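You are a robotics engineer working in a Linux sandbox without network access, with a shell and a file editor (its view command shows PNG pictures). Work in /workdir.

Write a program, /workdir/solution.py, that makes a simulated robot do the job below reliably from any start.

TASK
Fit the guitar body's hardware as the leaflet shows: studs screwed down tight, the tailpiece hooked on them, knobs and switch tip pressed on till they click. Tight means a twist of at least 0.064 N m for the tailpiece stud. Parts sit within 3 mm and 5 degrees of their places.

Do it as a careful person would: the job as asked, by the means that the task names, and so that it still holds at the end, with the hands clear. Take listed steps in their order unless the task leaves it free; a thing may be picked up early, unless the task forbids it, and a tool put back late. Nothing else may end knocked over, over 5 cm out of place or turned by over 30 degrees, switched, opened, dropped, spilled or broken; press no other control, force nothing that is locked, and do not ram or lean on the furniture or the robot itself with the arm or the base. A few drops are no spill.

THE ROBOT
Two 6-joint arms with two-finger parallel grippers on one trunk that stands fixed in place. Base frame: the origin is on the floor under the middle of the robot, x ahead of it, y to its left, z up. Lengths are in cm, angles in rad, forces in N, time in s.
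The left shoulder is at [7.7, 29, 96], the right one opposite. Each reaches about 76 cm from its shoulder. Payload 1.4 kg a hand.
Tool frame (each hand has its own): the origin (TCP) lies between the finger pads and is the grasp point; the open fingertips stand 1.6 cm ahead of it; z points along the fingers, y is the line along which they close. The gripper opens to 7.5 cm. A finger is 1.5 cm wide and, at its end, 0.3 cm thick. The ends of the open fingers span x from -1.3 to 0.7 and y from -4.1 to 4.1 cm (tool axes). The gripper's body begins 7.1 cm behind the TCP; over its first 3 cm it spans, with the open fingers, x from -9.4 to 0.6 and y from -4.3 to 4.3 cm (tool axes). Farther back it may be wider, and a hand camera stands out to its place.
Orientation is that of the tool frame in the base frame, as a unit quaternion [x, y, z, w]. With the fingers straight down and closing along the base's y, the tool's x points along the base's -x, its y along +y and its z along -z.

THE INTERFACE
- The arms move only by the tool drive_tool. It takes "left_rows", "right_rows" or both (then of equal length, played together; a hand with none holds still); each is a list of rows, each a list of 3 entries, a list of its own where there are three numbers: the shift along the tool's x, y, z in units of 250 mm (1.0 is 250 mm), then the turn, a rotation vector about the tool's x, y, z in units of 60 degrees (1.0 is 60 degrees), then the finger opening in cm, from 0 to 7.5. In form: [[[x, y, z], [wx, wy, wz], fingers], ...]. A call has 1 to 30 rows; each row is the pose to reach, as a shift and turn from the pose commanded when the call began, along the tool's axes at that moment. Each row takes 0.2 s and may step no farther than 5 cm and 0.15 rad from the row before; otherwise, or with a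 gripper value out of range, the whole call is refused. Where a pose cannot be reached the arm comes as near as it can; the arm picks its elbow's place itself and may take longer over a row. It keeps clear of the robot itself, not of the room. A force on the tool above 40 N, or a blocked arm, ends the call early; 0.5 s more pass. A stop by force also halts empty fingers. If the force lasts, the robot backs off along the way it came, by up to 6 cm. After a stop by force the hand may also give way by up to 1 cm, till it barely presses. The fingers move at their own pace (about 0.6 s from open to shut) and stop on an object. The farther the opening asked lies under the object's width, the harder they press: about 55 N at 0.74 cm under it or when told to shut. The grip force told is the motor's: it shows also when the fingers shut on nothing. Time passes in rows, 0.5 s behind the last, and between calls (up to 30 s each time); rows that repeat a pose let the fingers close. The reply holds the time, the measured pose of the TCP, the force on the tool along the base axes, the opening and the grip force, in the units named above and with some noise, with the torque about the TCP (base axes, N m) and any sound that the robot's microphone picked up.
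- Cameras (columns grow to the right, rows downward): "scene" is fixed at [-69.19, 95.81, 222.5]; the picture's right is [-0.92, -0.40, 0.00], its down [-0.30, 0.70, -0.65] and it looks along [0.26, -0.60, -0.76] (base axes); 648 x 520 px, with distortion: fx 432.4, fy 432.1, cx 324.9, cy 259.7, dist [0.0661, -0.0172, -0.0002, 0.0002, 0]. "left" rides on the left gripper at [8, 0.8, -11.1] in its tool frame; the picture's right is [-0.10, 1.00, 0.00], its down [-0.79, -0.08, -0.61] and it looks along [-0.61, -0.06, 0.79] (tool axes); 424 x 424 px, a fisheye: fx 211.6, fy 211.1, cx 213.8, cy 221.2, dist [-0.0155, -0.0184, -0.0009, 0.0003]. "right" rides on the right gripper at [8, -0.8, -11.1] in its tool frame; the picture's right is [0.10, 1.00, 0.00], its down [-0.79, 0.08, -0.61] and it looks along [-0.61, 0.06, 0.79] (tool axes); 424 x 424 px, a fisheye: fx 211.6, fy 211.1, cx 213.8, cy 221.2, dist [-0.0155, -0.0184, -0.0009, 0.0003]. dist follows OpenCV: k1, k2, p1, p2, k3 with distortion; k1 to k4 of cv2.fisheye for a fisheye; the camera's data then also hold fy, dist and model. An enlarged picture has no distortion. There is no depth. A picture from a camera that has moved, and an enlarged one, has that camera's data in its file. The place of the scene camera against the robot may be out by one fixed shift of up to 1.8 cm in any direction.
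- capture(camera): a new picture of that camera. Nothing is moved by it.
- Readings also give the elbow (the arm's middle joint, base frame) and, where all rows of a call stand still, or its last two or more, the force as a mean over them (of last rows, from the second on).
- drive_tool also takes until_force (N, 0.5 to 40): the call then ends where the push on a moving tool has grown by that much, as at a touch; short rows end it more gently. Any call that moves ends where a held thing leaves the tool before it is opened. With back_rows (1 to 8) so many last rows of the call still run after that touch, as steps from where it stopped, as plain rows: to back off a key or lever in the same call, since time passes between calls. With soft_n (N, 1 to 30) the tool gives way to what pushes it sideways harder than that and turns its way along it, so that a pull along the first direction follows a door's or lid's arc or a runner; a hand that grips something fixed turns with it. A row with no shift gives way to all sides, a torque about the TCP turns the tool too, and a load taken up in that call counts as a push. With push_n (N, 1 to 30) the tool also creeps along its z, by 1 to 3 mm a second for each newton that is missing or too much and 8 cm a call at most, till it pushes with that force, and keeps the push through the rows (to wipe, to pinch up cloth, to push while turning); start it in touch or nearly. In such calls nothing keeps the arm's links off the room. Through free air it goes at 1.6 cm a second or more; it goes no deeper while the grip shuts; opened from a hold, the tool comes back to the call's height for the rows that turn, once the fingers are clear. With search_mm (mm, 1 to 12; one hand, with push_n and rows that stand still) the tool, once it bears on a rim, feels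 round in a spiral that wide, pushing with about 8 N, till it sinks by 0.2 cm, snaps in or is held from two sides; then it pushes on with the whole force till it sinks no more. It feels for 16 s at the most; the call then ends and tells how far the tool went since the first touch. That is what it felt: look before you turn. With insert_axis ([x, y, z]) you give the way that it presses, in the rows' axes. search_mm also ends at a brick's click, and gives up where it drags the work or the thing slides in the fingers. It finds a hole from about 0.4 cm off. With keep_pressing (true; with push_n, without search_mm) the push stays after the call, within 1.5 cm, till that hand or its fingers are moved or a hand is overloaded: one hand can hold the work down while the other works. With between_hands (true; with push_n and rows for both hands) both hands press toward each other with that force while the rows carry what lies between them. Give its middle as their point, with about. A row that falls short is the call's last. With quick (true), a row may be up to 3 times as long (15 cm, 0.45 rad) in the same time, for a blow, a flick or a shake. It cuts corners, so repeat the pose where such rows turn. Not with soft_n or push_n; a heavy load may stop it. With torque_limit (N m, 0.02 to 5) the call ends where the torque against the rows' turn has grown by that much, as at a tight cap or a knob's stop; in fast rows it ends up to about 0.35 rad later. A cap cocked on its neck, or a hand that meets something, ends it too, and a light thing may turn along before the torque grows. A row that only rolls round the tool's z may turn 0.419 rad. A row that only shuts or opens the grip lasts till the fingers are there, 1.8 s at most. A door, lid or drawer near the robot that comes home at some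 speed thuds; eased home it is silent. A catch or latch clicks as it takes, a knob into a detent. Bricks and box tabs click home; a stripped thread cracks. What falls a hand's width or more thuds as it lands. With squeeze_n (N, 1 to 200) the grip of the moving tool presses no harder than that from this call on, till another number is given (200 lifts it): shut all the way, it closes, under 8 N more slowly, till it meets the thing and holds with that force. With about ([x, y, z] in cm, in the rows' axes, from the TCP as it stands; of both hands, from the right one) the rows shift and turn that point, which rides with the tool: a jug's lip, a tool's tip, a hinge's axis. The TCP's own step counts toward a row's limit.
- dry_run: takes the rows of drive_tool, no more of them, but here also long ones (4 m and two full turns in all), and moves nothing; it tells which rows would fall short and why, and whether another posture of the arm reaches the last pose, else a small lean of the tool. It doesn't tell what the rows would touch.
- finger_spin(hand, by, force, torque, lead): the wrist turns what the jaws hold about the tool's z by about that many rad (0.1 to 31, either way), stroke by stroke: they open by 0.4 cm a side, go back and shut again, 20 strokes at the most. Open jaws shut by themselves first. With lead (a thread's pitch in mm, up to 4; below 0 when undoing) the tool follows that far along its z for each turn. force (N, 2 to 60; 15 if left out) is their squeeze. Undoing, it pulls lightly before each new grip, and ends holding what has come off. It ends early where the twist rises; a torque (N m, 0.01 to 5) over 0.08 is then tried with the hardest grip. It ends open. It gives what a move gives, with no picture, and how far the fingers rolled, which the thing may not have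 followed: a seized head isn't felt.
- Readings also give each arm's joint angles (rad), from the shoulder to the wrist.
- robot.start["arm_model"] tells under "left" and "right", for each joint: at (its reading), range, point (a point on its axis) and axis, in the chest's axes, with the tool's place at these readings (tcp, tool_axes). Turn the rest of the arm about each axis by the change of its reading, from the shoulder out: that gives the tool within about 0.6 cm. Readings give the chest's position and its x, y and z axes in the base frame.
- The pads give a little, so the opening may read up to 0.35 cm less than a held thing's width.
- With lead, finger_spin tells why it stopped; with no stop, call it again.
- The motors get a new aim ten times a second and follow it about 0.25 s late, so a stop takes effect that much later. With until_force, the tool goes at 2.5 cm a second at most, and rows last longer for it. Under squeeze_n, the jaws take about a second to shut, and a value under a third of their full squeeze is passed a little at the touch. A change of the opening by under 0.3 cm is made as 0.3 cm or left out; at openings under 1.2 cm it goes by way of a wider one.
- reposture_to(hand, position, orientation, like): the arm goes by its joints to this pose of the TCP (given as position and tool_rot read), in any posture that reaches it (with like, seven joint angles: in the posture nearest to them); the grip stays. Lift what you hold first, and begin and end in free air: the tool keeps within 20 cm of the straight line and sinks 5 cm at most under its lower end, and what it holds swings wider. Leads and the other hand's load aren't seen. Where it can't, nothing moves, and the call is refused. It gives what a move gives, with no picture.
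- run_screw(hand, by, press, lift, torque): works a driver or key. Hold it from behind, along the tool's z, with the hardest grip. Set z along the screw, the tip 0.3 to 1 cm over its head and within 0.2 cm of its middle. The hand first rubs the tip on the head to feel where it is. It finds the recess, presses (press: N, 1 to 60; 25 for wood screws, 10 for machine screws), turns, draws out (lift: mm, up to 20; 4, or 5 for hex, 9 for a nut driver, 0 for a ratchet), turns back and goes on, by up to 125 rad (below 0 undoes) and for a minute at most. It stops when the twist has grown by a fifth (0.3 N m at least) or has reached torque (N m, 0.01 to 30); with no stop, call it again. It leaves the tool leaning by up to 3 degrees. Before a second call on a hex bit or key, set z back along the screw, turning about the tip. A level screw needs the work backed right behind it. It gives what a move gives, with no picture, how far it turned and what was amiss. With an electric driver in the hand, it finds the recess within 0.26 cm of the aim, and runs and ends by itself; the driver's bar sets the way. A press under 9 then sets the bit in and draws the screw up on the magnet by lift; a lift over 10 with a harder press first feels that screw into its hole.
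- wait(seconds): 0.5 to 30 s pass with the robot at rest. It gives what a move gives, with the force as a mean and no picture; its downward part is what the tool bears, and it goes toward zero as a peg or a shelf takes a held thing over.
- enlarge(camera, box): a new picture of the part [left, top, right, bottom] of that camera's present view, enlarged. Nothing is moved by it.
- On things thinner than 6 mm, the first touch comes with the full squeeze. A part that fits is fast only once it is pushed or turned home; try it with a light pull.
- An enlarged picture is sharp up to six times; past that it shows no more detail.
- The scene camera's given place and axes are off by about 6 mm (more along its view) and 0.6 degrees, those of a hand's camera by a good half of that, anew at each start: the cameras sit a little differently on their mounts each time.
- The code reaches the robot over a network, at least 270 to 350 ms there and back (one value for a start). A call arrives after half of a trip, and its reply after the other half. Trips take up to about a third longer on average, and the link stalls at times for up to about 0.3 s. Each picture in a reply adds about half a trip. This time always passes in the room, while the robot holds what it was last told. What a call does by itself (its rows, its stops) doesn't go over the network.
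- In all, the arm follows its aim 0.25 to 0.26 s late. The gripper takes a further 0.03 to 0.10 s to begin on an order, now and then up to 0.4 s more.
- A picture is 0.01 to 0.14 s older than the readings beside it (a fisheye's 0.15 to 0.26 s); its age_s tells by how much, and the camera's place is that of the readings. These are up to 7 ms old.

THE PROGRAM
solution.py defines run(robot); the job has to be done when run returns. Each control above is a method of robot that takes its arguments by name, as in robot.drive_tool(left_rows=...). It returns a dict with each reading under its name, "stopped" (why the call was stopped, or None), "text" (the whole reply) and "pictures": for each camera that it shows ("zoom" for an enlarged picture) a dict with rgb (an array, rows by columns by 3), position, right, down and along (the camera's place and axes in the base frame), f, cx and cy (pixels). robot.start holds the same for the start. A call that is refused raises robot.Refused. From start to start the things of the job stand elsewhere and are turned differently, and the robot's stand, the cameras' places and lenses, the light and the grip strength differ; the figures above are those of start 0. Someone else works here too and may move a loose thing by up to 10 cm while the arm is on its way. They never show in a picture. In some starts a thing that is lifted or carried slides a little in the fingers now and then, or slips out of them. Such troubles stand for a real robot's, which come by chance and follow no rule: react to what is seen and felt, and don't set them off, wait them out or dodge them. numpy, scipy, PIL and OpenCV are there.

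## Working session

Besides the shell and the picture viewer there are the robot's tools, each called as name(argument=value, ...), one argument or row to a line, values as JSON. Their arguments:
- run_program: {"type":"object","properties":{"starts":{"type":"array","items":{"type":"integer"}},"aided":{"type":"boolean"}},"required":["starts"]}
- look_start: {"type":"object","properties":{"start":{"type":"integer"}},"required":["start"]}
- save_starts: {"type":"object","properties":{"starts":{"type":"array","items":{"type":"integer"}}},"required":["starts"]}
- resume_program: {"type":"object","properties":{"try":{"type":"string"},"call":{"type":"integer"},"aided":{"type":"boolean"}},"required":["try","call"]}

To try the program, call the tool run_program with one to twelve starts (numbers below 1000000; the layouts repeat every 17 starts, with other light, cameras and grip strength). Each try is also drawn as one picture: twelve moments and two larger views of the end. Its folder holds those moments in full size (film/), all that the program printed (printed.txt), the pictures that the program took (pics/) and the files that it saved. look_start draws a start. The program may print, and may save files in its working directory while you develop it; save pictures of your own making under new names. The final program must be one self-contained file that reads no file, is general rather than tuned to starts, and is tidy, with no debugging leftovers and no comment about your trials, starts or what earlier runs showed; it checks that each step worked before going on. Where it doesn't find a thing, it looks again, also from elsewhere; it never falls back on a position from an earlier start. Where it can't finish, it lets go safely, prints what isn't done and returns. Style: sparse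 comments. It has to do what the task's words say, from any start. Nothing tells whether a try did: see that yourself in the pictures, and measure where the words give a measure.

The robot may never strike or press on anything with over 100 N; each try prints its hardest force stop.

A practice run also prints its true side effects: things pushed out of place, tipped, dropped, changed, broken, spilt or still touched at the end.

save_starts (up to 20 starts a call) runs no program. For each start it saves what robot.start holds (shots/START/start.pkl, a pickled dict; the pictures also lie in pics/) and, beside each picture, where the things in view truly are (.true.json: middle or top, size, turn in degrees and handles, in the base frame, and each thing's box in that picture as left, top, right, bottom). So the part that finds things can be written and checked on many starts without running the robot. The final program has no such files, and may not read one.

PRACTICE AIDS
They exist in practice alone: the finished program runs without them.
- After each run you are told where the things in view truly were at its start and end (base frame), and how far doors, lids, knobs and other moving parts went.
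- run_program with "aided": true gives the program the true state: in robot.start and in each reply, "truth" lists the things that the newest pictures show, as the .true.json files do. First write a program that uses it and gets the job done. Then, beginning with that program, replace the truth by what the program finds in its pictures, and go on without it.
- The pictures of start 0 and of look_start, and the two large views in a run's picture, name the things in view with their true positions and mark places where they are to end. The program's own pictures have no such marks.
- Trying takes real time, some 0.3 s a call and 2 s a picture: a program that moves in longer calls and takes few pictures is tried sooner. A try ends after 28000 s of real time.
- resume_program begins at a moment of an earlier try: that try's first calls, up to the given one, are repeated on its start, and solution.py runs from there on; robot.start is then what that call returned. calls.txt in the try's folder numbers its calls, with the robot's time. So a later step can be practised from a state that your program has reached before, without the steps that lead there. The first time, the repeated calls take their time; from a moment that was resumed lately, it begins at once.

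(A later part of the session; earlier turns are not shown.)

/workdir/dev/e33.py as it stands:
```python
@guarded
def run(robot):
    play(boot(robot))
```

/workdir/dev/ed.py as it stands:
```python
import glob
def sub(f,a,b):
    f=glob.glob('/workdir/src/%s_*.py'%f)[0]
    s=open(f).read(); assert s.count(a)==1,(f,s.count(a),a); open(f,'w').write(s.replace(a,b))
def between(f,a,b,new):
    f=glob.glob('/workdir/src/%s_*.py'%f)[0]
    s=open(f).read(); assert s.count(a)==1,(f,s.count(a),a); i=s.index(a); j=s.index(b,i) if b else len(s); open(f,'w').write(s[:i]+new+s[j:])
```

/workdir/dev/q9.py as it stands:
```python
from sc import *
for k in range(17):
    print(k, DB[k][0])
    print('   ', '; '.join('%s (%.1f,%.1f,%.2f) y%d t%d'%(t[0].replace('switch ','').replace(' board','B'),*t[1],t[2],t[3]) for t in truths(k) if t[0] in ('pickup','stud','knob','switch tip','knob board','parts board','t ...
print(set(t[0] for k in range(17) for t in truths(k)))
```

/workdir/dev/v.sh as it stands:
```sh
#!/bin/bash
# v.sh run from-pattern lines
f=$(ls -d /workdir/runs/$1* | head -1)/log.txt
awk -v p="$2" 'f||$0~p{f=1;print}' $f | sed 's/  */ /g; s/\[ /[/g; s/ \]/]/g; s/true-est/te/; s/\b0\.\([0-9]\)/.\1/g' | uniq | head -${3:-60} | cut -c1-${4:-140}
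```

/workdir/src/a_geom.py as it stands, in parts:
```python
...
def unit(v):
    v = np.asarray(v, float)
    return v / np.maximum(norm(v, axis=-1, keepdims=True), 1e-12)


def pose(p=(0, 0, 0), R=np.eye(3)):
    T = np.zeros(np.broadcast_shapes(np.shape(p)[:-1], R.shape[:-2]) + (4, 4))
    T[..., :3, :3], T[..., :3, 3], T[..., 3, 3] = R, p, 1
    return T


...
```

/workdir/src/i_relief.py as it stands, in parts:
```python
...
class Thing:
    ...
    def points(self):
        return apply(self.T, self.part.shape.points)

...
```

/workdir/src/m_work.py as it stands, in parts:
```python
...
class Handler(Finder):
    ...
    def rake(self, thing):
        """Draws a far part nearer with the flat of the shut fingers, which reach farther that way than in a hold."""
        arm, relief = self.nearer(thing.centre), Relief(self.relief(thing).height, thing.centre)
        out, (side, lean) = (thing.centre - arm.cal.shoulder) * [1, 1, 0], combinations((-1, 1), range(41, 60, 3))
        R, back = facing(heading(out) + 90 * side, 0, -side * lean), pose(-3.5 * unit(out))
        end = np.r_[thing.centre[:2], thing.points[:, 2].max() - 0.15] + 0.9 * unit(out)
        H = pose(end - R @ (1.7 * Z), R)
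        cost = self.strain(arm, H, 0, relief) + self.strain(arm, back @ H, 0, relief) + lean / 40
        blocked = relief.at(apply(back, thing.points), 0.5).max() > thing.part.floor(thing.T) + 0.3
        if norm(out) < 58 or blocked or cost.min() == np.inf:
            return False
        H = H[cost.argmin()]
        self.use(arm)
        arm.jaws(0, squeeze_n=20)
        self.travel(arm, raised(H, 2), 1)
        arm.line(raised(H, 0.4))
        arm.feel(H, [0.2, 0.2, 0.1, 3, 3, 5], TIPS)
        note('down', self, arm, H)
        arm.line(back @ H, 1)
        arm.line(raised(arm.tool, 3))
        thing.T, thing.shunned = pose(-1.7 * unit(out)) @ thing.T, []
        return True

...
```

```bash
cd /workdir; cat src/n_job.py; cat src/l_plan.py
```

```text
# ---------------------------------------------------------------- the job

class Seat:
    """A place on the body, the thing meant for it, and whether that has been made fast there."""

    def __init__(self, part, at, z):
        self.part, self.goal, self.thing, self.plan, self.fast = part, pose(np.r_[at, z]), None, None, False

    @property
    def done(self):
        return self.fast and self.thing.fitted


class Fitter(Handler):
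    def __init__(self, robot):
        super().__init__(robot)
        self.seats = [Seat(part, at, z) for part, places, z in (
            (PICKUP, CAVITIES, -1.2), (STUD, BUSHINGS, -0.92), (TAILPIECE, [(0, 8.92)], 0.14),
            (BRIDGE, [POSTS.mean(0)], 0.7), (KNOB, POTS, 0.31), (TIP, [SWITCH], 0.76)) for at in places]

    def sits(self, thing, goal):
        """Whether a thing is on its fitting, by a look from one side or another."""
        for _ in range(2):
            arm = self.nearer(goal[:3, 3])
            self.use(arm)
            self.travel(arm, self.viewpoint(arm, thing.part.centre(goal), 13 + 0.6 * thing.part.shape.span, 1, thing.eyes[-2:]))
            thing.eyes.append(arm.camera[:3, 3])
            with suppress(Trouble):
                self.inspect(arm, thing, goal)
                return True
        return False

    def fetch(self, seat):
        """Takes up a thing for a seat, unless the last one turns out to sit there."""
        last = thing = seat.thing
        if not (last in self.things and last.near(seat.goal[:3, 3], 2)):
            thing = seat.thing = self.find(seat.part, last.centre if last else self.busy.tool[:3, 3])
        if thing.near(seat.goal[:3, 3], 1) and self.sits(thing, seat.goal):
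            return
        self.locate(thing)
        thing.fitted = height_on(seat.part, thing.T, seat.goal) is not None
        if not thing.fitted:
            if thing is not last or not seat.plan:
                mouth, _, depth = FEEDS[seat.part]
                seat.plan = Plan(self, thing, pose(np.r_[seat.goal[:2, 3], mouth - depth]))
            seat.fast = thing.clicked = False
            self.grab(thing, seat.plan)

    def advance(self, seat):
        """Takes the next step toward filling a seat."""
        thing, part = seat.thing, seat.part
        if thing and thing.arm:
            arm, (T, final) = thing.arm, seat.plan.place()
            if not final:
                return self.lay(thing, T)
            (self.hook if part is TAILPIECE else self.feed)(thing, T)
            thing.fitted = True
            if thing.clicked or not part.round:
                seat.fast = self.inspect(arm, thing, seat.goal) < 0.3
        elif thing and thing.fitted:
            seat.fast = not part.round or (self.screw if part is STUD else self.press)(thing, seat.goal)
        else:
            self.fetch(seat)

    def fill(self, seat):
        patience = 45
        while not seat.done:
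            patience -= 1
            if patience < 0:
                raise Hopeless('the %s would not go into its place' % seat.part.name)
            try:
                if self.blind > 1:
                    self.reorient(self.busy)
                self.advance(seat)
            except (Trouble, self.robot.Refused) as trouble:
                print('Trying again:', trouble)
                patience -= 2
                self.recover(seat.thing)

    def recover(self, thing):
        if thing:
            thing.failures += 1
            thing.eyes.append(self.busy.camera[:3, 3])
        if thing and thing.arm:
            with suppress(Trouble):
                thing.arm.jaws(0)
                self.watch(thing)

    def review(self):
        """Looks whether everything is still in its place."""
        for side in (0, 1):
            seats = [seat for seat in self.seats if (seat.goal[1, 3] > 1) == side]
            arm, middle = self.busy, np.mean([seat.goal[:3, 3] for seat in seats], 0)
            with suppress(Trouble):
                self.travel(arm, self.viewpoint(arm, middle, 24, 8))
                self.view(arm)
            for seat in seats:
                with suppress(Trouble):
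                    self.inspect(arm, seat.thing, seat.goal, arm.picture(*self.close_up(seat.thing)))

    def work(self):
        self.survey()
        for seat in self.seats:
            self.fill(seat)
        self.review()
        for seat in self.seats:
            self.fill(seat)

    def leave(self):
        """Puts down whatever is still held and takes both hands away."""
        for seat in self.seats:
            thing = seat.thing
            if thing and thing.arm:
                thing.sound = False
                with suppress(Trouble, self.robot.Refused):
                    self.lay(thing, seat.plan.place()[0])
            if thing and thing.arm:
                with suppress(Trouble, self.robot.Refused):
                    drop = self.relief().clearance(thing.points, 0).min()
                    thing.arm.line(raised(thing.arm.tool, -max(drop - 0.2, 0)))
                    self.release(thing)
        for arm in self.arms:
            for _ in range(2):
                with suppress(Trouble, self.robot.Refused):
                    self.park(arm)


def run(robot):
    fitter = Fitter(robot)
    try:
        fitter.work()
    except Hopeless as reason:
        print('Giving up:', reason)
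    fitter.leave()
    undone = [seat.part.name for seat in fitter.seats if not seat.done]
    print('Not fitted: ' + ', '.join(undone) if undone else 'All the hardware is fitted.')
# ---------------------------------------------------------------- choosing holds

CLICKS = {KNOB: 31, TIP: 25}    # the hardest push (N) to snap a part on


def hand(point, R, depth):
    """Tool poses that have the pads on a point and the fingertips depth cm under it."""
    up = R[..., 2, 0]
    offset = R[..., 0] * np.interp(up, [-0.42, 0.42], [0.65, -0.75])[..., None] + 1.7 * R[..., 2]
    offset[..., 2] = 1.7 * R[..., 2, 2] + np.minimum(0.65 * up, -0.75 * up) + depth
    return pose(point - offset, R)


def holds(part, T, skews=range(0, 360, 15), rolls=(-20, -10, 0, 10, 20), spares=(1.8, 0.7), shifts=(0,), steepest=-51):
    """Ways to take a resting part: the tool's poses in the part's frame, the openings, the risks,
    and which holds are sound enough to fit the part with."""
    lying = part.round and abs(T[2, 2]) < 0.97
    skew, tilt, roll, spare, shift = combinations(skews, range(steepest, 46, 3), rolls, spares, shifts)
    off = abs((skew + 90) % 180 - 90) * (lying or not part.round)
    ends = lying & (off > 50)
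    point = np.where(ends[:, None], part.centre(T), apply(T, part.waist * Z))
    yaw, depth = heading(T[:3, 2 if lying else 0]) + skew, np.minimum(0.55, point[:, 2] - part.floor(T) - 0.12)
    point = point + shift[:, None] * level(yaw)
    K = inv(T) @ hand(point, facing(yaw, tilt, roll), np.where(shift, 0.3, depth))
    P = placed(inv(K), part.shape.all_edges(50 * Z)[::2, 0])
    opening = 2 * np.where(abs(P[..., 0]) < 1.7, abs(P[..., 1]), 0).max(1) + spare
    risk = np.where(ends, 1.5 + (90 - off) / 10, off / 10) + (roll / 11) ** 2 + 0.7 * (spare < 1) + ((tilt + 10) / 55) ** 2
    keep = (opening < 7.5) & (lying | (off < 35)) & ~(ends & (abs(shift) > 0.4))
    keep &= (shift == 0) | part.shape.inside(apply(inv(T), point + 0.1 * np.sign(shift)[:, None] * level(yaw)))
    return K[keep], opening[keep], (risk + 3 * abs(shift))[keep], ((off == 0) & (roll == 0) & (shift == 0))[keep]


def shunning(H, failed):
    """A cost for tool poses that are like some that have failed."""
    return sum(3 * pinch(np.hypot(angle(H[:, :3, 0], U[:3, 0]), 10 * norm(H[:, :3, 3] - U[:3, 3], axis=1)), 0, 45)
               for U in failed)


class Plan:
    """The easiest way to bring a thing to its goal, with rests on the body's top where one hold won't do."""

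    def __init__(self, bench, thing, goal):
        self.bench, self.thing, self.part, self.relief = bench, thing, thing.part, bench.relief(thing)
        self.goals = goal @ (np.eye(4)[None] if self.part is BRIDGE else self.part.spins)
        self.rests = None

    def level(self, K):
        """Spins holds about a round part's axis, so that they come from above when it lies."""
        down = np.cross(K[:, :3, 1], Z)
        down *= np.sign((down * K[:, :3, 2]).sum(1))[:, None]
        down = np.where(norm(down, axis=1)[:, None] > 0.2, down, K[:, :3, 2])
        return pose(R=turn(Z, -heading(down.T))) @ K if self.part.round else K

    def finish(self, arm, K):
        """The cost of each hold at each pose of the goal. The tip's lean shows only if it is held from above."""
        H = self.goals @ K[:, None]
        slant = 1 + H[..., 2, 2]
        cost = self.bench.strain(arm, H, self.part.size[1] + 0.9, self.relief, CLICKS.get(self.part, 0))
        cost += (7 if self.part is KNOB else 4) * slant
        return np.where((self.part is TIP) & (slant > 0.03), np.inf, cost)

    def set_down(self, arm, K):
        """The cost of each hold at each rest, with what follows from there."""
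        if self.rests is None:
            self.weigh_rests()
        H = self.rests @ self.level(K)[:, None]
        drop = np.maximum(0.08 - (H[..., 2, :3] @ Fingers(2).points().T).min(-1) - H[..., 2, 3], 0)
        return self.bench.strain(arm, raised(H, drop), self.part.size[1] + 1.8, self.relief) + self.later[arm] + 3 * drop

    def weigh_rests(self):
        part, bench = self.part, self.bench
        spots = grid([-14, -14], [15, 20], 3.5, 0).reshape(-1, 3)
        spots = spots[(bench.body.flat(spots) > 2.6) & (self.relief.at(spots, 2.4) < 0.05)]
        R = turn(Z, np.arange(0, 360, 20)) @ turn(Y, np.array(part.lays))[:, None, None]
        rests = part.resting(R, spots[:, None])
        P = placed(rests, part.shape.points)
        room = np.where((bench.body.flat(P) > 0.6).all(-1) & (self.relief.at(P, 0.7) < 0.05).all(-1), 0, np.inf)
        room += pinch(bench.body.flat(spots), 2, 4.5)[:, None]
        found = [holds(part, T, (0,) if part.round and abs(T[2, 2]) > 0.97 else (0, 180), (0,), (1.8,)) for T in rests[:, 0, 0]]
        K = self.level(np.concatenate([f[0] for f in found]))
        risk = np.concatenate([np.where(np.arange(len(found)) == k, f[2][:, None], np.inf) for k, f in enumerate(found)])
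        there = [bench.strain(arm, rests @ K[:, None, None, None], part.size[1] + 1.8, self.relief) for arm in bench.arms]
        direct = [self.finish(arm, K).min(1) for arm in bench.arms]
        later = np.full((2,) + room.shape, np.inf)
        for _ in range(3):
            onward = np.minimum(direct, (there + later[:, None]).min((2, 3, 4)))
            value = (there + (onward[..., None] + risk)[..., None, None]).min(1)
            if part.round:
                value = np.where(abs(rests[..., 2, 2]) > 0.97, value.min(-1, keepdims=True), value)
            later = 2.5 + room + np.minimum(value, value[::-1] + 1)
        rank = later.min(0).argsort(1).argsort(1)
        best = np.argsort(later.min(0) + 0.4 * rank, axis=None)[:450]
        self.rests, self.later = rests.reshape(-1, 4, 4)[best], dict(zip(bench.arms, later.reshape(2, -1)[:, best]))

    def options(self, arm, **kinds):
        K, opening, risk, sound = holds(self.part, self.thing.T, **kinds)
        H, relief = self.thing.T @ K, self.bench.relief(self.thing).cluttered(self.thing.centre)
        cost = risk + self.bench.strain(arm, H, opening, relief) + 0.5 * (arm is not self.bench.busy)
        cost += shunning(H, self.thing.shunned)
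        order = np.argsort(cost)[:(cost < np.inf).sum()]
        onward, i = np.full(len(K), np.inf), order[sound[order]]
        onward[i] = self.finish(arm, K[i]).min(1)
        if len(order) and (cost + onward).min() > cost.min() + 3.5:
            i = np.r_[order[:30], i[:400:5]]
            onward[i] = np.minimum(onward[i], self.set_down(arm, K[i]).min(1))
        return [(cost[i] + onward[i], arm, K[i], opening[i], sound[i]) for i in order if onward[i] < np.inf]

    def pick(self):
        """The least cost, with its arm, hold and opening, and whether that hold is sound."""
        options = [o for arm in self.bench.arms for o in self.options(arm)]
        if all(o[0] > 9 for o in options):
            shifts = np.array([-3.5, -2.7, -1.8, -1, 0, 1, 1.8, 2.7]) * (0.3 if self.part.round else 0.6)
            options += [o for arm in self.bench.arms for o in self.options(arm, rolls=(-8, 0, 8), shifts=shifts, steepest=-54)]
        note('pick', self, *min(options, key=lambda o: o[0], default=(np.inf,) * 5))
        return min(options, key=lambda o: o[0], default=(np.inf,) * 5)

    def place(self):
        """Where to put the held thing next, and whether that is its goal."""
        thing, K = self.thing, inv(self.thing.G)[None]
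        direct = self.finish(thing.arm, K)[0] + (0 if thing.sound else np.inf)
        if direct.min() > 3.5:
            cost = self.set_down(thing.arm, K)[0]
            if cost.min() < direct.min():
                return self.rests[cost.argmin()] @ self.level(K)[0] @ thing.G, False
        if direct.min() == np.inf:
            thing.shunned.append(thing.taken)
            return thing.taken @ thing.G, False
        return self.goals[direct.argmin()], True
```

```bash
cd /workdir/dev; cat > /tmp/p.py <<'E'
from ed import *
sub('m',"thing.points[:, 2].max() - 0.15] + 0.9 * unit(out)","thing.points[:, 2].max() - 0.4] + 1.1 * unit(out)")
sub('m',"pose(-1.7 * unit(out)) @ thing.T","pose(-1.3 * unit(out)) @ thing.T")
E
PYTHONPATH=. python3 /tmp/p.py; cd ..; python3 dev/build.py dev/hz.py dev/e32.py dev/e33.py; cd dev; cat pl.py; python3 q9.py | head -40; time DX=-2.8 MIN=9 python3 pl.py 9 5 15
```

```text
from zm import *
import time
START=pickle.load(open('/workdir/shots/0/start.pkl','rb'))
HEAD=pickle.load(open('head.pkl','rb'))
class FR: start=START
def world(k,cls=Finder):
    b=cls(FR()); b.things=boards(k)
    for A in b.arms: A.cal.restart(pose(-DB[k][0]+[float(os.environ.get('DX',0)),0,0]))
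    for n,c,yaw,tilt,*_ in truths(k):
        if n not in PARTS or 'board' in n: continue
        p=PARTS[n]
        if p.round: R=turn(Z,HEAD[k].get(tuple(c),0))@turn(Y,84.5 if n=='switch tip' else tilt)
        else: R=turn(Z,yaw+90)
        T=p.resting(R,np.r_[c[:2],0]); z=c[2]-p.centre(T)[2]
        z=min((TABLE,MAT,-3.37,RAILS),key=lambda v:abs(v-z)); b.things.append(Thing(p,raised(T,z)))
    return b
GOALS=[(PICKUP,np.r_[c,-1.2]) for c in CAVITIES]+[(STUD,np.r_[c,-.18]) for c in BUSHINGS]+[(TAILPIECE,[0,8.9,.13]),(BRIDGE,[0,4.216,.7])]+[(KNOB,np.r_[c,.55]) for c in POTS]+[(TIP,np.r_[SWITCH,1.])]
if os.environ.get("TIP"): GOALS=GOALS[-1:]
def desc(H): return 'y%d t%d r%d'%(heading(np.cross(H[:3,1],Z)),np.degrees(np.arctan2(H[2,0],-H[2,2])),np.degrees(np.arcsin(H[2,1])))
if __name__=='__main__':
  LINE=[];COST=[]
  NOTES['pick']=lambda s,cost,arm,K,o,r: cost<np.inf and (LINE.append('[%s %.1f %s o%.1f %s]'%(arm.side[0],cost,desc(s.thing.T@K),o,'s'*int(r))),COST.append((cost,r)))
  for k in map(int,sys.argv[1:]):
    b=world(k); ST=[]
    for part,g in GOALS:
        t0=time.time(); th=[t for t in b.things if t.part is part and not t.fitted][0]; P=Plan(b,th,pose(g)); LINE[:]=['%-6s (%.0f,%.0f)'%(part.name[-6:],*th.centre[:2])]; COST[:]=[]
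        try:
            for _ in range(5):
                c,arm,K,o,th.sound=P.pick()
                if c==np.inf: raise Trouble('no hold')
                b.busy=arm; T=th.T; th.arm=arm; th.G=inv(K)
                T,final=P.place(); th.arm=None; th.T=T
                LINE.append('->%s %s'%('G' if final else '(%.0f,%.0f)'%tuple(th.centre[:2]),desc(T@K)))
                if final: break
        except Trouble as e: LINE.append('!!! %s'%e); COST.append((99,0)); th.arm=None
        th.T=pose(g); th.fitted=True
        if part is STUD: th.T=raised(th.T,-.74)
        ST.append(len(COST)); (max(c for c,r in COST)>float(os.environ.get('MIN',0)) or COST[0][1]>2.5) and print(' '.join(LINE))
    print('== layout',k,''.join(map(str,ST)))
0 [49.5   3.05 78.4 ]
    pickup (9.4,-30.6,-3.30) y-95 t0; pickup (11.9,-36.4,-3.30) y89 t0; tailpiece (9.1,27.4,-1.40) y-89 t0; bridge (9.1,32.8,-1.50) y-89 t0; stud (-15.0,26.3,-3.80) y113 t90; knob (-4.1,-29.2,-2.60) y41 t0; knob (-10.0,-35.6,-2.60) y-110 t0; knobB (-10.1,-29.4,-3.60) y-99 t0; partsB (2.6,30.2,-3.30) y-89 t0; stud (-2.1,21.1,-3.80) y54 t90; knob (24.7,-27.2,-3.60) y-144 t0; tip (-8.8,-29.6,-3.00) y64 t85
1 [34.5  -1.95 78.4 ]
    pickup (28.6,-22.7,-3.30) y21 t0; pickup (16.2,-25.2,-3.30) y137 t0; tailpiece (7.0,26.1,-1.40) y-90 t0; bridge (7.0,31.4,-1.50) y-90 t0; stud (-7.7,36.4,-3.80) y-17 t90; knob (-14.4,-27.8,-2.60) y-39 t0; knob (-4.5,-34.2,-3.00) y64 t40; knob (6.6,-26.7,-3.60) y-173 t0; partsB (0.5,28.9,-3.30) y-90 t0; knobB (-11.1,-27.4,-3.60) y-89 t0; stud (20.3,20.2,-3.80) y78 t90; tip (5.9,-20.9,-4.00) y96 t85
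2 [39.5  -1.95 78.4 ]
    pickup (5.2,-26.8,-3.30) y-94 t0; pickup (8.5,-33.2,-3.30) y-94 t0; tailpiece (7.0,26.1,-1.40) y-90 t0; bridge (7.0,31.4,-1.50) y-90 t0; stud (-16.7,24.1,-3.80) y99 t90; stud (23.6,35.4,-3.80) y63 t90; knob (-17.9,-35.1,-3.60) y-108 t0; knob (-18.0,-26.2,-3.60) y9 t0; knob (-2.2,-43.8,-3.60) y35 t0; knobB (-8.0,-29.6,-3.60) y-90 t0; partsB (0.5,28.9,-3.30) y-90 t0; tip (16.8,-23.9,-4.00) y-161 t85
3 [34.5   3.05 78.4 ]
    pickup (4.0,-24.6,-3.30) y-47 t0; pickup (5.7,-32.4,-3.30) y94 t0; tailpiece (3.9,25.6,-1.40) y-87 t0; bridge (3.6,30.8,-1.50) y-87 t0; stud (15.4,25.4,-3.80) y-12 t90; knob (15.1,-39.4,-3.60) y-123 t0; knob (15.7,-32.5,-3.60) y76 t0; knob (17.2,-22.2,-3.60) y104 t0; tip (2.1,-37.2,-4.00) y-30 t85; partsB (-2.8,27.9,-3.30) y-87 t0; knobB (-8.0,-29.6,-3.60) y-90 t0; stud (17.9,13.2,-3.80) y-98 t90
4 [39.5  13.05 78.4 ]
    pickup (9.5,-25.2,-3.30) y-64 t0; pickup (4.3,-36.7,-3.30) y-70 t0; tailpiece (4.1,27.7,-1.40) y-89 t0; bridge (4.1,33.0,-1.50) y-89 t0; knob (13.8,-39.2,-3.60) y36 t0; knob (1.3,-26.0,-3.60) y20 t0; knob (-11.5,-33.8,-2.60) y164 t0; tip (-9.6,-22.0,-4.00) y-101 t85; knobB (-10.4,-31.7,-3.60) y-104 t0; partsB (-2.4,30.4,-3.30) y-89 t0; stud (21.3,24.2,-3.80) y-43 t90; stud (8.2,21.2,-3.80) y124 t90
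5 [39.5   8.05 78.4 ]
    pickup (8.1,-33.2,-3.30) y29 t0; pickup (17.9,-36.4,-3.30) y-42 t0; tailpiece (7.7,24.9,-1.40) y-90 t0; bridge (7.7,30.2,-1.50) y-90 t0; stud (-10.1,37.5,-3.80) y0 t90; knob (-12.7,-36.5,-3.10) y-173 t33; knob (3.6,-23.2,-3.60) y59 t0; knob (-4.4,-41.8,-3.60) y88 t0; tip (-11.5,-41.8,-4.00) y-87 t85; knobB (-9.1,-28.9,-3.60) y-84 t0; partsB (1.2,27.7,-3.30) y-90 t0; stud (21.7,20.4,-3.80) y-89 t90
6 [44.5  13.05 78.4 ]
    pickup (16.1,-23.8,-3.30) y-96 t0; pickup (4.2,-26.1,-3.30) y44 t0; tailpiece (9.3,26.3,-1.40) y-90 t0; bridge (9.3,31.7,-1.50) y-90 t0; stud (-15.7,31.7,-3.80) y27 t90; knob (12.6,-34.0,-3.60) y-115 t0; knob (-18.2,-26.4,-3.60) y-99 t0; knob (-13.7,-40.7,-3.60) y-28 t0; partsB (2.8,29.2,-3.30) y-90 t0; knobB (-8.0,-29.6,-3.60) y-90 t0; stud (18.2,14.4,-3.80) y57 t90; tip (-2.3,-46.0,-4.00) y-1 t85
7 [49.5   3.05 78.4 ]
    pickup (4.2,-23.2,-3.30) y-81 t0; pickup (14.5,-28.8,-3.30) y-36 t0; tailpiece (7.0,26.1,-1.40) y-90 t0; bridge (7.0,31.4,-1.50) y-90 t0; stud (-18.0,32.6,-3.80) y-41 t90; stud (-17.0,23.3,-3.80) y38 t90; knob (-7.4,-39.8,-2.60) y175 t0; knob (-16.9,-29.6,-2.60) y-108 t0; knob (8.1,-38.4,-3.60) y18 t0; tip (-14.1,-19.9,-3.80) y-149 t82; knobB (-12.1,-33.2,-3.60) y-99 t0; partsB (0.5,28.9,-3.30) y-90 t0
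8 [34.5  -6.95 78.4 ]
    pickup (11.4,-23.1,-3.30) y-84 t0; pickup (15.5,-34.5,-3.30) y-29 t0; tailpiece (10.6,24.9,-1.40) y-90 t0; bridge (10.6,30.2,-1.50) y-90 t0; stud (-13.4,27.1,-3.80) y104 t90; stud (11.9,37.1,-3.80) y26 t90; knob (-4.4,-34.8,-2.60) y125 t0; knob (-8.9,-40.8,-3.60) y162 t0; knob (2.0,-32.9,-3.60) y-110 t0; tip (-11.6,-38.0,-4.00) y82 t85; knobB (-10.8,-30.7,-3.60) y-83 t0; partsB (4.1,27.8,-3.30) y-90 t0
9 [49.5   8.05 78.4 ]
    pickup (24.2,-26.2,-3.30) y108 t0; pickup (4.2,-27.7,-3.30) y35 t0; tailpiece (7.0,26.1,-1.40) y-90 t0; bridge (7.0,31.4,-1.50) y-90 t0; stud (17.3,28.7,-3.80) y111 t90; stud (-17.9,26.1,-3.80) y-104 t90; knob (-6.6,-26.4,-2.60) y88 t0; knob (18.7,-34.0,-3.60) y-36 t0; knob (-10.5,-28.4,-2.60) y28 t0; knobB (-10.7,-29.6,-3.60) y-62 t0; partsB (0.5,28.9,-3.30) y-90 t0; tip (1.8,-38.5,-4.00) y127 t85
10 [39.5  13.05 78.4 ]
    pickup (10.6,-25.1,-3.30) y-92 t0; pickup (-8.4,-40.7,-3.30) y-101 t0; tailpiece (6.8,24.6,-1.40) y-90 t0; bridge (6.8,29.8,-1.50) y-90 t0; stud (-16.9,27.1,-3.80) y81 t90; stud (19.7,24.3,-3.80) y-149 t90; knob (18.8,-31.1,-3.60) y60 t0; knob (12.6,-32.9,-3.60) y102 t0; knob (-3.5,-30.4,-2.60) y-18 t0; tip (-16.4,-31.2,-4.00) y131 t85; partsB (0.3,27.4,-3.30) y-90 t0; knobB (-2.3,-29.1,-3.60) y-86 t0
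11 [34.5   8.05 78.4 ]
    pickup (21.0,-25.8,-3.30) y6 t0; pickup (3.2,-32.2,-3.30) y-178 t0; tailpiece (7.0,26.1,-1.40) y-90 t0; bridge (7.0,31.4,-1.50) y-90 t0; stud (16.2,26.7,-3.80) y44 t90; stud (-16.7,23.1,-3.80) y106 t90; knob (-10.1,-22.4,-2.60) y-116 t0; knob (15.3,-24.1,-3.60) y-32 t0; knob (10.6,-35.2,-3.60) y-1 t0; tip (-10.0,-36.8,-4.00) y-142 t85; knobB (-8.1,-27.2,-3.60) y-91 t0; partsB (0.5,28.9,-3.30) y-90 t0
12 [49.5   3.05 78.4 ]
    pickup (16.0,-28.6,-3.30) y90 t0; pickup (5.3,-33.1,-3.30) y-91 t0; tailpiece (7.0,26.1,-1.40) y-90 t0; bridge (7.0,31.4,-1.50) y-90 t0; stud (-16.1,27.2,-3.80) y-94 t90; knob (2.6,-26.9,-3.60) y74 t0; knob (-17.6,-28.4,-3.20) y104 t91; knob (-11.0,-37.3,-3.60) y-47 t0; knobB (-10.0,-27.7,-3.60) y-86 t0; partsB (0.5,28.9,-3.30) y-90 t0; stud (-0.1,37.6,-3.80) y-159 t90; tip (24.6,-35.5,-4.00) y43 t85
13 [34.5  13.05 78.4 ]
    pickup (18.1,-10.5,-3.30) y179 t0; pickup (13.1,-27.6,-3.30) y106 t0; tailpiece (6.2,25.2,-1.40) y-88 t0; bridge (6.0,30.4,-1.50) y-88 t0; stud (-13.2,37.3,-3.80) y-8 t90; knob (1.2,-36.8,-2.60) y49 t0; knob (-15.6,-31.9,-3.60) y164 t180; knob (17.7,-38.4,-3.60) y-4 t0; tip (-10.1,-39.8,-4.00) y-166 t85; knobB (-5.0,-31.4,-3.60) y-82 t0; partsB (-0.4,27.7,-3.30) y-88 t0; stud (18.1,19.9,-3.80) y51 t90
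14 [44.5  -1.95 78.4 ]
    pickup (9.5,-38.8,-3.30) y111 t0; pickup (8.2,-29.9,-3.30) y-56 t0; tailpiece (7.0,26.1,-1.40) y-90 t0; bridge (7.0,31.4,-1.50) y-90 t0; stud (-18.1,34.0,-3.80) y119 t90; stud (-1.0,21.4,-3.80) y142 t90; knob (-12.0,-40.4,-3.60) y25 t0; knob (-9.3,-29.2,-2.60) y-93 t0; knob (17.8,-27.2,-3.60) y-158 t0; tip (-16.5,-31.4,-4.00) y-116 t85; knobB (-6.3,-28.2,-3.60) y-79 t0; partsB (0.5,28.9,-3.30) y-90 t0
15 [44.5  13.05 78.4 ]
    pickup (9.2,-25.1,-3.30) y-55 t0; pickup (21.5,-26.5,-3.30) y-34 t0; tailpiece (7.0,26.1,-1.40) y-90 t0; bridge (7.0,31.4,-1.50) y-90 t0; stud (-17.5,26.8,-3.80) y-24 t90; stud (-3.6,21.2,-3.80) y144 t90; knob (-3.1,-24.1,-2.60) y-73 t0; knob (-1.3,-40.4,-3.60) y136 t0; knob (1.4,-34.0,-3.60) y-176 t0; knobB (-8.0,-29.6,-3.60) y-90 t0; partsB (0.5,28.9,-3.30) y-90 t0; tip (8.4,-35.5,-4.00) y149 t85
16 [39.5   3.05 78.4 ]
    pickup (8.8,-27.9,-3.30) y-83 t0; pickup (11.1,-36.4,-3.30) y39 t0; tailpiece (6.3,24.9,-1.40) y-89 t0; bridge (6.1,30.3,-1.50) y-89 t0; stud (6.6,37.5,-3.80) y38 t90; stud (-18.5,15.4,-3.80) y176 t90; knob (19.4,-26.9,-3.60) y-48 t0; knob (-8.0,-26.8,-3.00) y-41 t34; knob (1.4,-38.2,-3.60) y59 t0; knobB (-10.4,-33.6,-3.60) y-119 t0; partsB (-0.3,27.6,-3.30) y-89 t0; tip (3.3,-25.9,-4.00) y102 t85
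{'bridge', 'switch tip', 'leaflet', 'tailpiece', 'guitar body', 'bass ukulele neck', 'purple power plug', 'orange patch plug', 'knob board', 'pickup', 'knob', 'pedalboard', 'stud', 'machine head', 'parts board'}
pickup (24,-26) !!! no hold
stud   (17,29) [l 10.0 y6 t-39 r0 o4.0 ] ->(-7,7) y9 t0 r0 [l 1.6 y-80 t-50 r0 o3.1 s] ->G y96 t38 r0
== layout 9 1121111112
== layout 5 1122111113
stud   (-4,21) [l 11.0 y-86 t-29 r0 o4.5 ] ->(-7,7) y-35 t-29 r0 [l 1.4 y-80 t-51 r0 o3.1 s] ->G y75 t38 r0
== layout 15 1212111113
real	0m24.888s
user	0m23.558s
sys	0m1.720s
```

run_program(
  starts=[77],
  aided=true,
)

```text
start 77: the program ran to its end; ended at 1688 s after 892 calls; force stops 0; side effects: none; picture: runs/062_start77/film.png
truly, at the start (base frame, cm): soapbar pickup middle [73.7, -18.2, 75.1], turned 108.0 degrees; soapbar pickup middle [53.7, -19.6, 75.1], turned 35.0 degrees; tailpiece middle [56.5, 34.1, 77.0], turned -90.0 degrees; bridge middle [56.5, 39.5, 76.9], turned -90.0 degrees; tailpiece stud middle [31.6, 34.1, 74.6], turned -104.0 degrees; control knob middle [42.9, -18.4, 75.8], turned 88.0 degrees; control knob middle [68.2, -26.0, 74.8], turned -36.0 degrees; control knob middle [39.0, -20.3, 75.8], turned 28.0 degrees; purple power lead middle [38.7, 62.5, 74.3]; bass ukulele neck middle [39.0, -59.5, 75.4], turned -90.0 degrees; purple power plug middle [48.5, 58.5, 74.6], turned -90.0 degrees; parts board middle [50.0, 37.0, 75.1], turned -90.0 degrees; knob board middle [38.8, -21.5, 74.8], turned -62.0 degrees; orange patch plug middle [48.6, 73.5, 74.7], turned -90.0 degrees
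truly, at the end (base frame, cm): soapbar pickup middle [49.5, 7.6, 78.3], turned -90.0 degrees; soapbar pickup middle [49.5, -1.2, 78.3], turned 90.0 degrees; tailpiece middle [49.4, 17.0, 79.1], turned -90.0 degrees; bridge middle [49.5, 12.2, 79.7], turned -90.0 degrees; tailpiece stud middle [45.4, 16.8, 78.6], turned 113.0 degrees; tailpiece stud middle [53.6, 16.8, 78.6], turned 100.0 degrees; control knob middle [38.3, 15.4, 79.5], turned 46.0 degrees; control knob middle [39.9, 20.8, 79.5], turned 25.0 degrees; control knob middle [40.3, 10.2, 79.5], turned 90.0 degrees; switch tip middle [40.5, -4.5, 80.1], turned 168.0 degrees; bass ukulele neck middle [39.0, -59.5, 75.4], turned -90.0 degrees; purple power lead middle [38.7, 62.5, 74.3]; parts board middle [50.0, 37.0, 75.1], turned -90.0 degrees; orange patch plug middle [48.6, 73.5, 74.7], turned -90.0 degrees; knob board middle [38.8, -21.5, 74.8], turned -62.0 degrees
Trying again: the stud is not under the hand
Trying again: the fingers missed the stud
   #786 stopped in row 5 (right hand): the arm was blocked; the commanded pose is now the measured one
   #787 stopped in row 8 (right hand): the arm was blocked; the commanded pose is now the measured one
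   #788 stopped in row 8 (right hand): the arm was blocked; the commanded pose is now the measured one
undone [] real 1428
```

```bash
cd /workdir/dev; ./v.sh 062 . 400 130 | grep -v "feed\|^ *sight" | head -230
```

```text
 fingers l .76 [-.11 -.01 .04 .03 -.29 -.31]
 lead stud .68 [-18. 26.2 -3.8]
 lead tailpiece .42 [7.3 26.2 -1.4]
 lead bridge .68 [6.9 31.6 -1.5]
 lead stud .91 [17.2 28.8 -3.8]
 lead stud .50 [9.5 31.6 -2.2]
 lead pickup .40 [8.1 25.1 -1.8]
 lead pickup .42 [9.3 24.5 -3.4]
 lead stud .39 [5.5 30.9 -2.3]
 lead stud .32 [11.9 25.6 -2.3]
 lead switch tip .32 [9.4 27.7 -2.5]
 lead switch tip .44 [11.9 35.5 -3.9]
 lead stud .36 [4.7 26.3 -2.3]
 fingers r .81 [.07 .46 .18 .1 .03 .05]
 lead knob .73 [-10.7 -28.4 -2.6]
 lead knob .74 [-6.6 -26.5 -2.6]
 lead pickup .86 [4.2 -27.7 -3.4]
 lead knob .77 [18.8 -34.2 -3.6]
 lead switch tip .61 [1.7 -38.5 -4.]
 lead pickup .83 [24.6 -26. -3.4]
survey [('parts board', .8), ('stud', .68), ('bridge', .68), ('stud', .91), ('switch tip', .44), ('knob board', .87), ('knob', .73
checkpoint s0 call 89 t 186.1
== seat 0 pickup real 146
 locate pickup .86 [4.2 -27.62 -3.35] ax h124 t0.5 te [0. -.03 .05] y35 t0 #93
 pick r 1.0 y-55 t-27 r0 o5.4 s
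 hover .53 shown 1.00 [-.02 -.03 -.01 1.13 .33 .04]
 down [.01 .02 .02 -.06 .31 -.24]
 regard .72 w3.46 [-.17 -.02 .02 .15 -1.35 0.] te [-.07 .04 .02] y35 t1 #108
 regard .60 w3.46 [.02 -.01 -.02 -.03 .08 .34] te [-.03 .04 .06] y90 t1 #111
 regard .69 w3.46 [0. .02 -.02 -.31 -.03 -.34] te [-.06 .01 .01] y91 t1 #116
 regard .78 w3.46 [0. -.01 -.01 .32 -.68 -.07] te [-0. -.04 .07] y90 t0 #140
 inspect .88 [-0. -.07 .02 -.03 -.46 -.16] te [.01 -.06 -.03] y90 t0 #144 t282
checkpoint s1 call 144 t 282.0
== seat 1 pickup real 215
 locate pickup .83 [24.48 -26.12 -3.44] ax h17 t0.9 te [-.28 -.13 .14] y108 t0 #147
 pick r 9.5 y17 t-54 r0 o5.3 
 hover .47 shown 1.00 [.19 -.1 .16 -.48 .17 .06]
 down [-.09 -.01 -.19 .01 -.36 -.07]
 regard .71 w3.44 [.04 .05 -.08 -.83 -.32 .05] te [-.39 -.03 -.15] y108 t2 #161
 regard .63 w3.44 [-.02 -.01 -.01 .68 -.3 .73] te [-.05 -.26 -.05] y169 t2 #164
 lay [-6.87 10.48 1.21] ax h77 t1.0 y78 t-52 r-1
 locate pickup .66 [-6.77 10.18 1.11] ax h78 t0.4 te [.07 -.03 .09] y168 t0 #174
 pick l .2 y-101 t-14 r0 o5.3 s
 hover .84 shown 1.00 [.01 -.07 -0. -.85 .03 .1]
 down [.02 .01 -.05 -.15 -.01 .1]
 regard .79 w3.46 [.01 -.02 -.01 .2 .06 -.05] te [-.01 -.03 .05] y168 t0 #187
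 regard .75 w3.46 [.01 -0. -.01 .13 -.06 -.05] te [-.06 -.04 -.03] y-90 t1 #190
 regard .76 w3.46 [0. 0. -0. -.04 .03 -.01] te [-.09 -.05 -0.] y-90 t1 #196
 regard .80 w3.46 [-.02 .01 .01 -.2 -.96 .1] te [.01 -.07 .05] y-90 t0 #209
 inspect .91 [.01 .02 .01 -.01 -.46 .18] te [0. -.08 -.02] y-90 t0 #213 t404
checkpoint s2 call 213 t 404.5
== seat 2 stud real 291
 locate stud .77 [-17.88 26.11 -3.76] ax h75 t91.5 te [-.02 -.06 -.04] y-104 t90 #216
 pick l 5.2 y75 t33 r0 o3.1 s
 hover .58 shown 1.00 [-.09 -.01 -.01 .97 -.25 -.15]
 down [.02 -.02 -0. .26 .01 -.68]
 regard .64 w1.20 [.05 .01 .05 -.3 -1.15 .52] te [.04 -.06 .06] y-58 t89 #229
 regard .66 w1.20 [0. -0. -0. .11 .18 -.17] te [-.05 .17 -.11] y106 t1 #233
 regard .67 w1.20 [.03 -.01 -.02 .02 1.44 -.06] te [-.1 .01 .01] y106 t0 #240
 regard .61 w1.20 [-.02 -.01 .02 .27 -1.23 -.49] te [-.04 .18 -.07] y99 t0 #261
 inspect .80 [-.01 -.01 .8 .2 -.09 -0.] te [-.01 .03 -.09] y99 t0 #268 t506
20/.05 18/.08 17/.09 18/.09 22/.07 18/.07 22/.07 17/.07 13/.07 15/.07 20/.08 32/.21 34/.19 inspect .75 [.01 .05 .07 -.11 -.02 -0.]
checkpoint s3 call 326 t 663.1
== seat 3 stud real 496
 locate stud .68 [17.31 28.72 -3.77] ax h-69 t89.2 te [-.01 -.07 -.03] y111 t90 #329
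 pick l 7.3 y20 t-41 r0 o4.0 
 hover .20 shown 1.00 [.01 .1 .04 -.18 -.07 -.5]
Trying again: the stud is not under the hand
 locate stud .80 [17.32 28.76 -3.74] ax h-68 t89.7 te [-.02 -.11 -.06] y111 t90 #336
 pick l 9.1 y-38 t-45 r8 o4.0 
 hover .73 shown 1.00 [-.02 .01 .04 .35 .14 .12]
 down [.18 .05 .08 .06 -.54 .42]
 #346 stopped in row 1 (left hand): the held thing left the tool; the commanded pose is now the measured one
Trying again: the fingers missed the stud
 locate stud .88 [17.5 30.13 -3.77] ax h104 t90.1 te [-.1 -.28 .07] y13 t90 #352
 pick l 8.6 y14 t-41 r0 o4.0 
 hover .57 shown 1.00 [0. -.07 .03 .72 .17 -.17]
 down [-.06 0. -.02 -.11 .2 -.35]
 regard .66 w2.10 [-.1 -.01 -.06 -.09 -.13 .45] te [-.01 -.15 -.07] y7 t89 #364
 regard .70 w2.09 [-.01 .01 0. -.23 -0. -.22] te [.06 -.02 -.06] y-10 t90 #367
 lay [-7.06 7.01 .71] ax h79 t89.8 y-10 t0 r0
 locate stud .76 [-6.98 6.9 .69] ax h79 t90.1 te [-.02 -.05 .01] y-10 t90 #376
 pick l 1.5 y-100 t-50 r0 o3.1 s
 hover .80 shown 1.00 [0. .01 -0. .1 -.02 -.06]
 down [-.03 .01 -.05 -.11 .42 .24]
 regard .86 w1.18 [.03 -0. .02 -.01 -.23 -0.] te [.11 -.04 .03] y-10 t90 #389
 regard .78 w1.18 [0. 0. 0. -.02 .03 -.02] te [-.05 -.01 -.1] y130 t0 #393
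 regard .56 w1.18 [.02 .03 .01 .03 -.02 .02] te [-0. -.08 -.03] y130 t0 #399
 regard .54 w1.18 [-.01 -0. -0. .03 -0. .02] te [0. 0. -.1] y130 t0 #408
 inspect .79 [.03 -0. .79 -.06 .05 .01] te [-.02 .03 -.08] y130 t0 #414 t818
20/.09 18/.04 18/.11 18/.08 18/.05 13/.07 16/.08 14/.08 20/.05 16/.07 21/.06 32/.19 32/.19 inspect .73 [.01 .02 .04 -.31 .01 -.04]
checkpoint s4 call 472 t 979.5
== seat 4 tailpiece real 725
 lead tailpiece .68 [7. 26.2 -1.4]
 locate tailpiece .65 [6.98 26.14 -1.38] ax h0 t1.1 te [.02 -.09 -.02] y-90 t0 #488
 pick l .6 y0 t-18 r0 o3.5 s
 hover .67 shown 1.00 [.08 -.01 -.05 .07 -.35 .04]
 down [0. -.01 -.03 .18 .02 -.12]
 regard .51 w1.62 [-.02 0. 0. -.95 .15 -.15] te [-.12 -.05 .01] y-90 t1 #499
 regard .56 w1.62 [-.02 -.01 -0. .29 -.41 .03] te [-.09 -.06 .05] y-90 t2 #502
 regard .60 w1.62 [.01 0. -.01 .22 .14 .17] te [-.1 .01 0.] y-90 t1 #509
 regard .52 w1.62 [.01 0. -.01 0. -.09 .25] te [-.04 .02 .07] y-90 t1 #529
 regard .59 w1.62 [0. 0. -.01 -.02 -0. -.08] te [-.02 -.07 .01] y-90 t1 #534
 regard .55 w1.62 [-.01 -0. -.01 .14 -.47 -.19] te [0. -0. -.02] y-90 t2 #557
 inspect .60 [.01 .01 -.1 .07 -1.11 .18] te [-0. .02 -.02] y-90 t0 #561 t1133
checkpoint s5 call 561 t 1133.9
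== seat 5 bridge real 860
 locate bridge .70 [7.1 31.41 -1.52] ax h0 t1.5 te [-.1 .04 .02] y-90 t0 #564
 pick l .6 y0 t-18 r0 o3.2 s
 hover .62 shown 1.00 [-.15 .07 .14 1.77 .57 .14]
 down [-.01 -.02 .02 -.05 .04 -.08]
 regard .63 w1.31 [-.01 .03 -.09 -1.83 .13 .38] te [.05 -.07 -.23] y-90 t1 #578
 regard .57 w1.31 [.01 -.01 -.01 1.12 .06 -.26] te [.13 -.06 -.15] y-90 t3 #581
 regard .60 w1.31 [.01 -.01 -.02 .46 .08 -.09] te [.2 -.04 -.26] y-90 t2 #587
 regard .59 w1.30 [-0. 0. -.02 -.42 .04 .22] te [.14 -.02 -.25] y-90 t1 #614
 inspect .63 [-.04 .06 .18 1.4 .24 -.01] te [.04 -.01 -.15] y-90 t0 #618 t1222
checkpoint s6 call 618 t 1222.5
== seat 6 knob real 946
 locate knob .78 [-10.6 -28.32 -2.6] ax h64 t0.1 te [.1 -.03 0.] y28 t0 #622
 pick r .8 y-15 t-24 r0 o4.3 s
 hover .75 shown 1.00 [.17 .03 -.01 .32 -.11 -1.63]
 down [-0. .02 -.02 .11 .55 .3]
 regard .76 w2.27 [-.04 0. .01 .22 -.01 -.09] te [-.15 -.12 .04] y28 t1 #636
 regard .76 w2.27 [-.01 0. 0. -.01 -.3 0.] te [-.03 -.06 -.02] y88 t0 #639
 regard .76 w2.27 [-0. 0. 0. -.03 .08 .01] te [-.06 -.1 -.04] y88 t0 #646
 regard .74 w2.27 [-0. -.01 0. .26 -.1 -.12] te [-.05 -.13 -.06] y91 t1 #670
 press 7 [-.02 -.02 -.14] [2. 3. 8.] 
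 press 13 [-.09 -.07 -.22] [-2. -1. 12.] 
 press 19 [-.16 -.23 -.34] [-1. -0. 15.] 
 #674 heard: snap
 press 25 [-.27 -.39 -.56] [1. 2. 19.] snap
 inspect .71 [.01 0. .08 -.27 -.09 -0.] te [.02 -.06 -.08] y90 t0 #679 t1324
checkpoint s7 call 679 t 1324.9
== seat 7 knob real 1036
 locate knob .78 [-6.59 -26.38 -2.61] ax h82 t0.2 te [-.01 -.07 .01] y88 t0 #682
 pick r 1.2 y104 t-29 r0 o4.3 s
 hover .78 shown 1.00 [-.05 .07 .06 .45 .33 .06]
 down [-.02 -.02 -.03 -.19 -.04 -.13]
 regard .75 w2.33 [-.02 0. -.06 .38 -.01 -.24] te [.13 -.12 -.05] y88 t1 #693
 regard .73 w2.33 [.01 -.01 .01 -.01 .27 .01] te [.01 -.17 -.01] y44 t0 #696
 regard .75 w2.33 [-.01 .01 -0. -.06 -.12 .03] te [-.03 -.12 .04] y44 t1 #703
 regard .71 w2.33 [0. 0. -0. -.18 -.06 .11] te [-.04 -.15 0.] y46 t0 #727
 press 7 [-.01 -.09 -.25] [3. 3. 8.] 
 press 13 [-.13 -.18 -.4] [-2. -2. 11.] 
 press 19 [-.13 -.35 -.5] [-0. -2. 15.] 
 #731 heard: snap | stopped in row 5 (right hand): the arm was blocked; the commanded pose is now the measured one
 press 25 [0. .04 -.28] [1. 1. 2.] snap
 inspect .70 [.02 0. .06 .07 -.07 .04] te [.02 -.07 -.06] y46 t0 #736 t1419
checkpoint s8 call 736 t 1419.8
== seat 8 knob real 1131
 locate knob .75 [18.95 -33.77 -3.61] ax h-177 t0.2 te [-.25 -.28 .01] y-36 t0 #740
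 pick r 4.1 y0 t-45 r0 o4.3 s
 hover .64 shown 1.00 [.01 -.15 .01 .13 .06 0.]
 down [-.02 -.01 -.04 -.14 -.46 -.04]
 regard .54 w2.26 [-.04 0. -.05 .05 -.47 -.08] te [-.21 -.19 -.07] y-35 t1 #753
 regard .57 w2.26 [-.02 0. -0. -.21 -.7 .2] te [-.07 -.09 -.1] y25 t1 #756
 regard .55 w2.26 [.01 0. -0. .07 .12 -.08] te [-.06 -.17 -.07] y24 t1 #761
 regard .55 w2.26 [-.01 0. -0. -.18 -.32 .18] te [-.01 -.19 -.05] y25 t1 #784
 press 7 [.05 -.15 -.4] [-0. 0. 4.] 
 #786 stopped in row 5 (right hand): the arm was blocked; the commanded pose is now the measured one
 press 13 [.03 .07 -.41] [0. -1. 1.] 
 #787 stopped in row 8 (right hand): the arm was blocked; the commanded pose is now the measured one
 press 19 [-.02 .05 -.43] [1. 1. 2.] 
 #788 stopped in row 8 (right hand): the arm was blocked; the commanded pose is now the measured one
 press 25 [-.01 .02 -.46] [2. 2. 2.] 
 #789 heard: snap | stopped in row 8 (right hand): the arm was blocked; the commanded pose is now the measured one
 press 31 [-.09 -.09 -.71] [2. 2. -4.] snap
 inspect .69 [-.03 .03 .09 -.09 .16 .01] te [.05 -.11 -.09] y25 t0 #794 t1519
checkpoint s9 call 794 t 1519.3
== seat 9 switch tip real 1246
 locate switch tip .69 [1.82 -38.35 -3.95] ax h-142 t85.1 te [-.02 -.1 -.05] y127 t85 #799
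 pick r 4.1 y37 t-39 r0 o2.7 s
 hover .62 shown 1.00 [.09 -.07 .05 .28 -.36 .48]
 down [.07 -.07 .06 .45 -.11 .68]
 regard .62 w0.82 [-.07 .01 -.05 .23 1.13 .23] te [-.14 -.01 -.03] y126 t86 #814
 regard .74 w0.82 [0. -.01 0. .21 .06 .21] te [-.04 -.04 .05] y-125 t2 #818
 lay [-7.07 -6.98 .86] ax h-24 t1.2 y160 t43 r0
 locate switch tip .69 [-7.09 -6.86 .89] ax h82 t0.4 te [-.01 -.09 .01] y-124 t0 #828
 pick r .3 y32 t-12 r0 o2.7 s
 hover .89 shown 1.00 [-0. -.04 -0. .5 -.23 .01]
 down [.02 .06 .07 .07 -.09 -.17]
 regard .73 w0.82 [.01 .01 -0. -.16 .37 .04] te [-.03 -.06 -.01] y-125 t1 #841
 regard .76 w0.82 [0. -0. 0. -.01 .01 0.] te [.04 .03 -0.] y173 t1 #844
 regard .68 w0.82 [0. -0. 0. .06 -0. -.01] te [-.04 -0. -.01] y171 t0 #848
 regard .70 w0.82 [-0. -0. -0. -.02 -0. 0.] te [-.02 .01 .05] y168 t0 #868
 press 7 [-.01 -.08 -.09] [1. 1. 6.] 
 press 13 [-.07 -.07 -.34] [1. 0. 10.] 
 #871 heard: snap
 press 19 [-.13 -.06 -.85] [3. 1. 14.] snap
 inspect .77 [.01 -.01 .03 -.37 -.8 -.01] te [.02 -.01 .02] y168 t0 #876 t1662
checkpoint s10 call 876 t 1662.1
== review
 inspect .92 [-0. -.02 .03 .16 -.32 .15] te [.01 -0. -.04] y90 t0 #880 t1671
 inspect .91 [-.02 .05 -.01 -.27 -.48 .27] te [.03 -.11 -0.] y-90 t0 #881 t1671
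 inspect .76 [-.02 .03 .26 -.73 -.1 0.] te [.04 -.06 -.21] y168 t0 #882 t1671
 inspect .68 [-.05 .1 .08 -.27 -.37 0.] te [.04 -.18 -.07] y100 t0 #885 t1677
 inspect .82 [-.07 .06 .11 -.05 -.14 -.01] te [.08 -.14 -.1] y113 t0 #886 t1677
 inspect .53 [-.07 .16 .02 3.04 -.87 -.09] te [-.02 -.1 -.14] y-90 t0 #887 t1677
 inspect .76 [.01 .08 .11 -1.55 -.25 .09] te [-.01 -.16 -.08] y-90 t0 #888 t1677
 inspect .86 [-.03 .08 .03 .14 -.11 -0.] te [.06 -.13 -.03] y90 t0 #889 t1677
 inspect .68 [-.02 -.04 .23 -2.32 -.51 .02] te [.06 -.06 -.23] y46 t0 #890 t1677
 inspect .68 [-.05 -.03 .25 -.96 -.14 .49] te [.08 -.06 -.25] y25 t0 #891 t1677
undone [] real 1428
```

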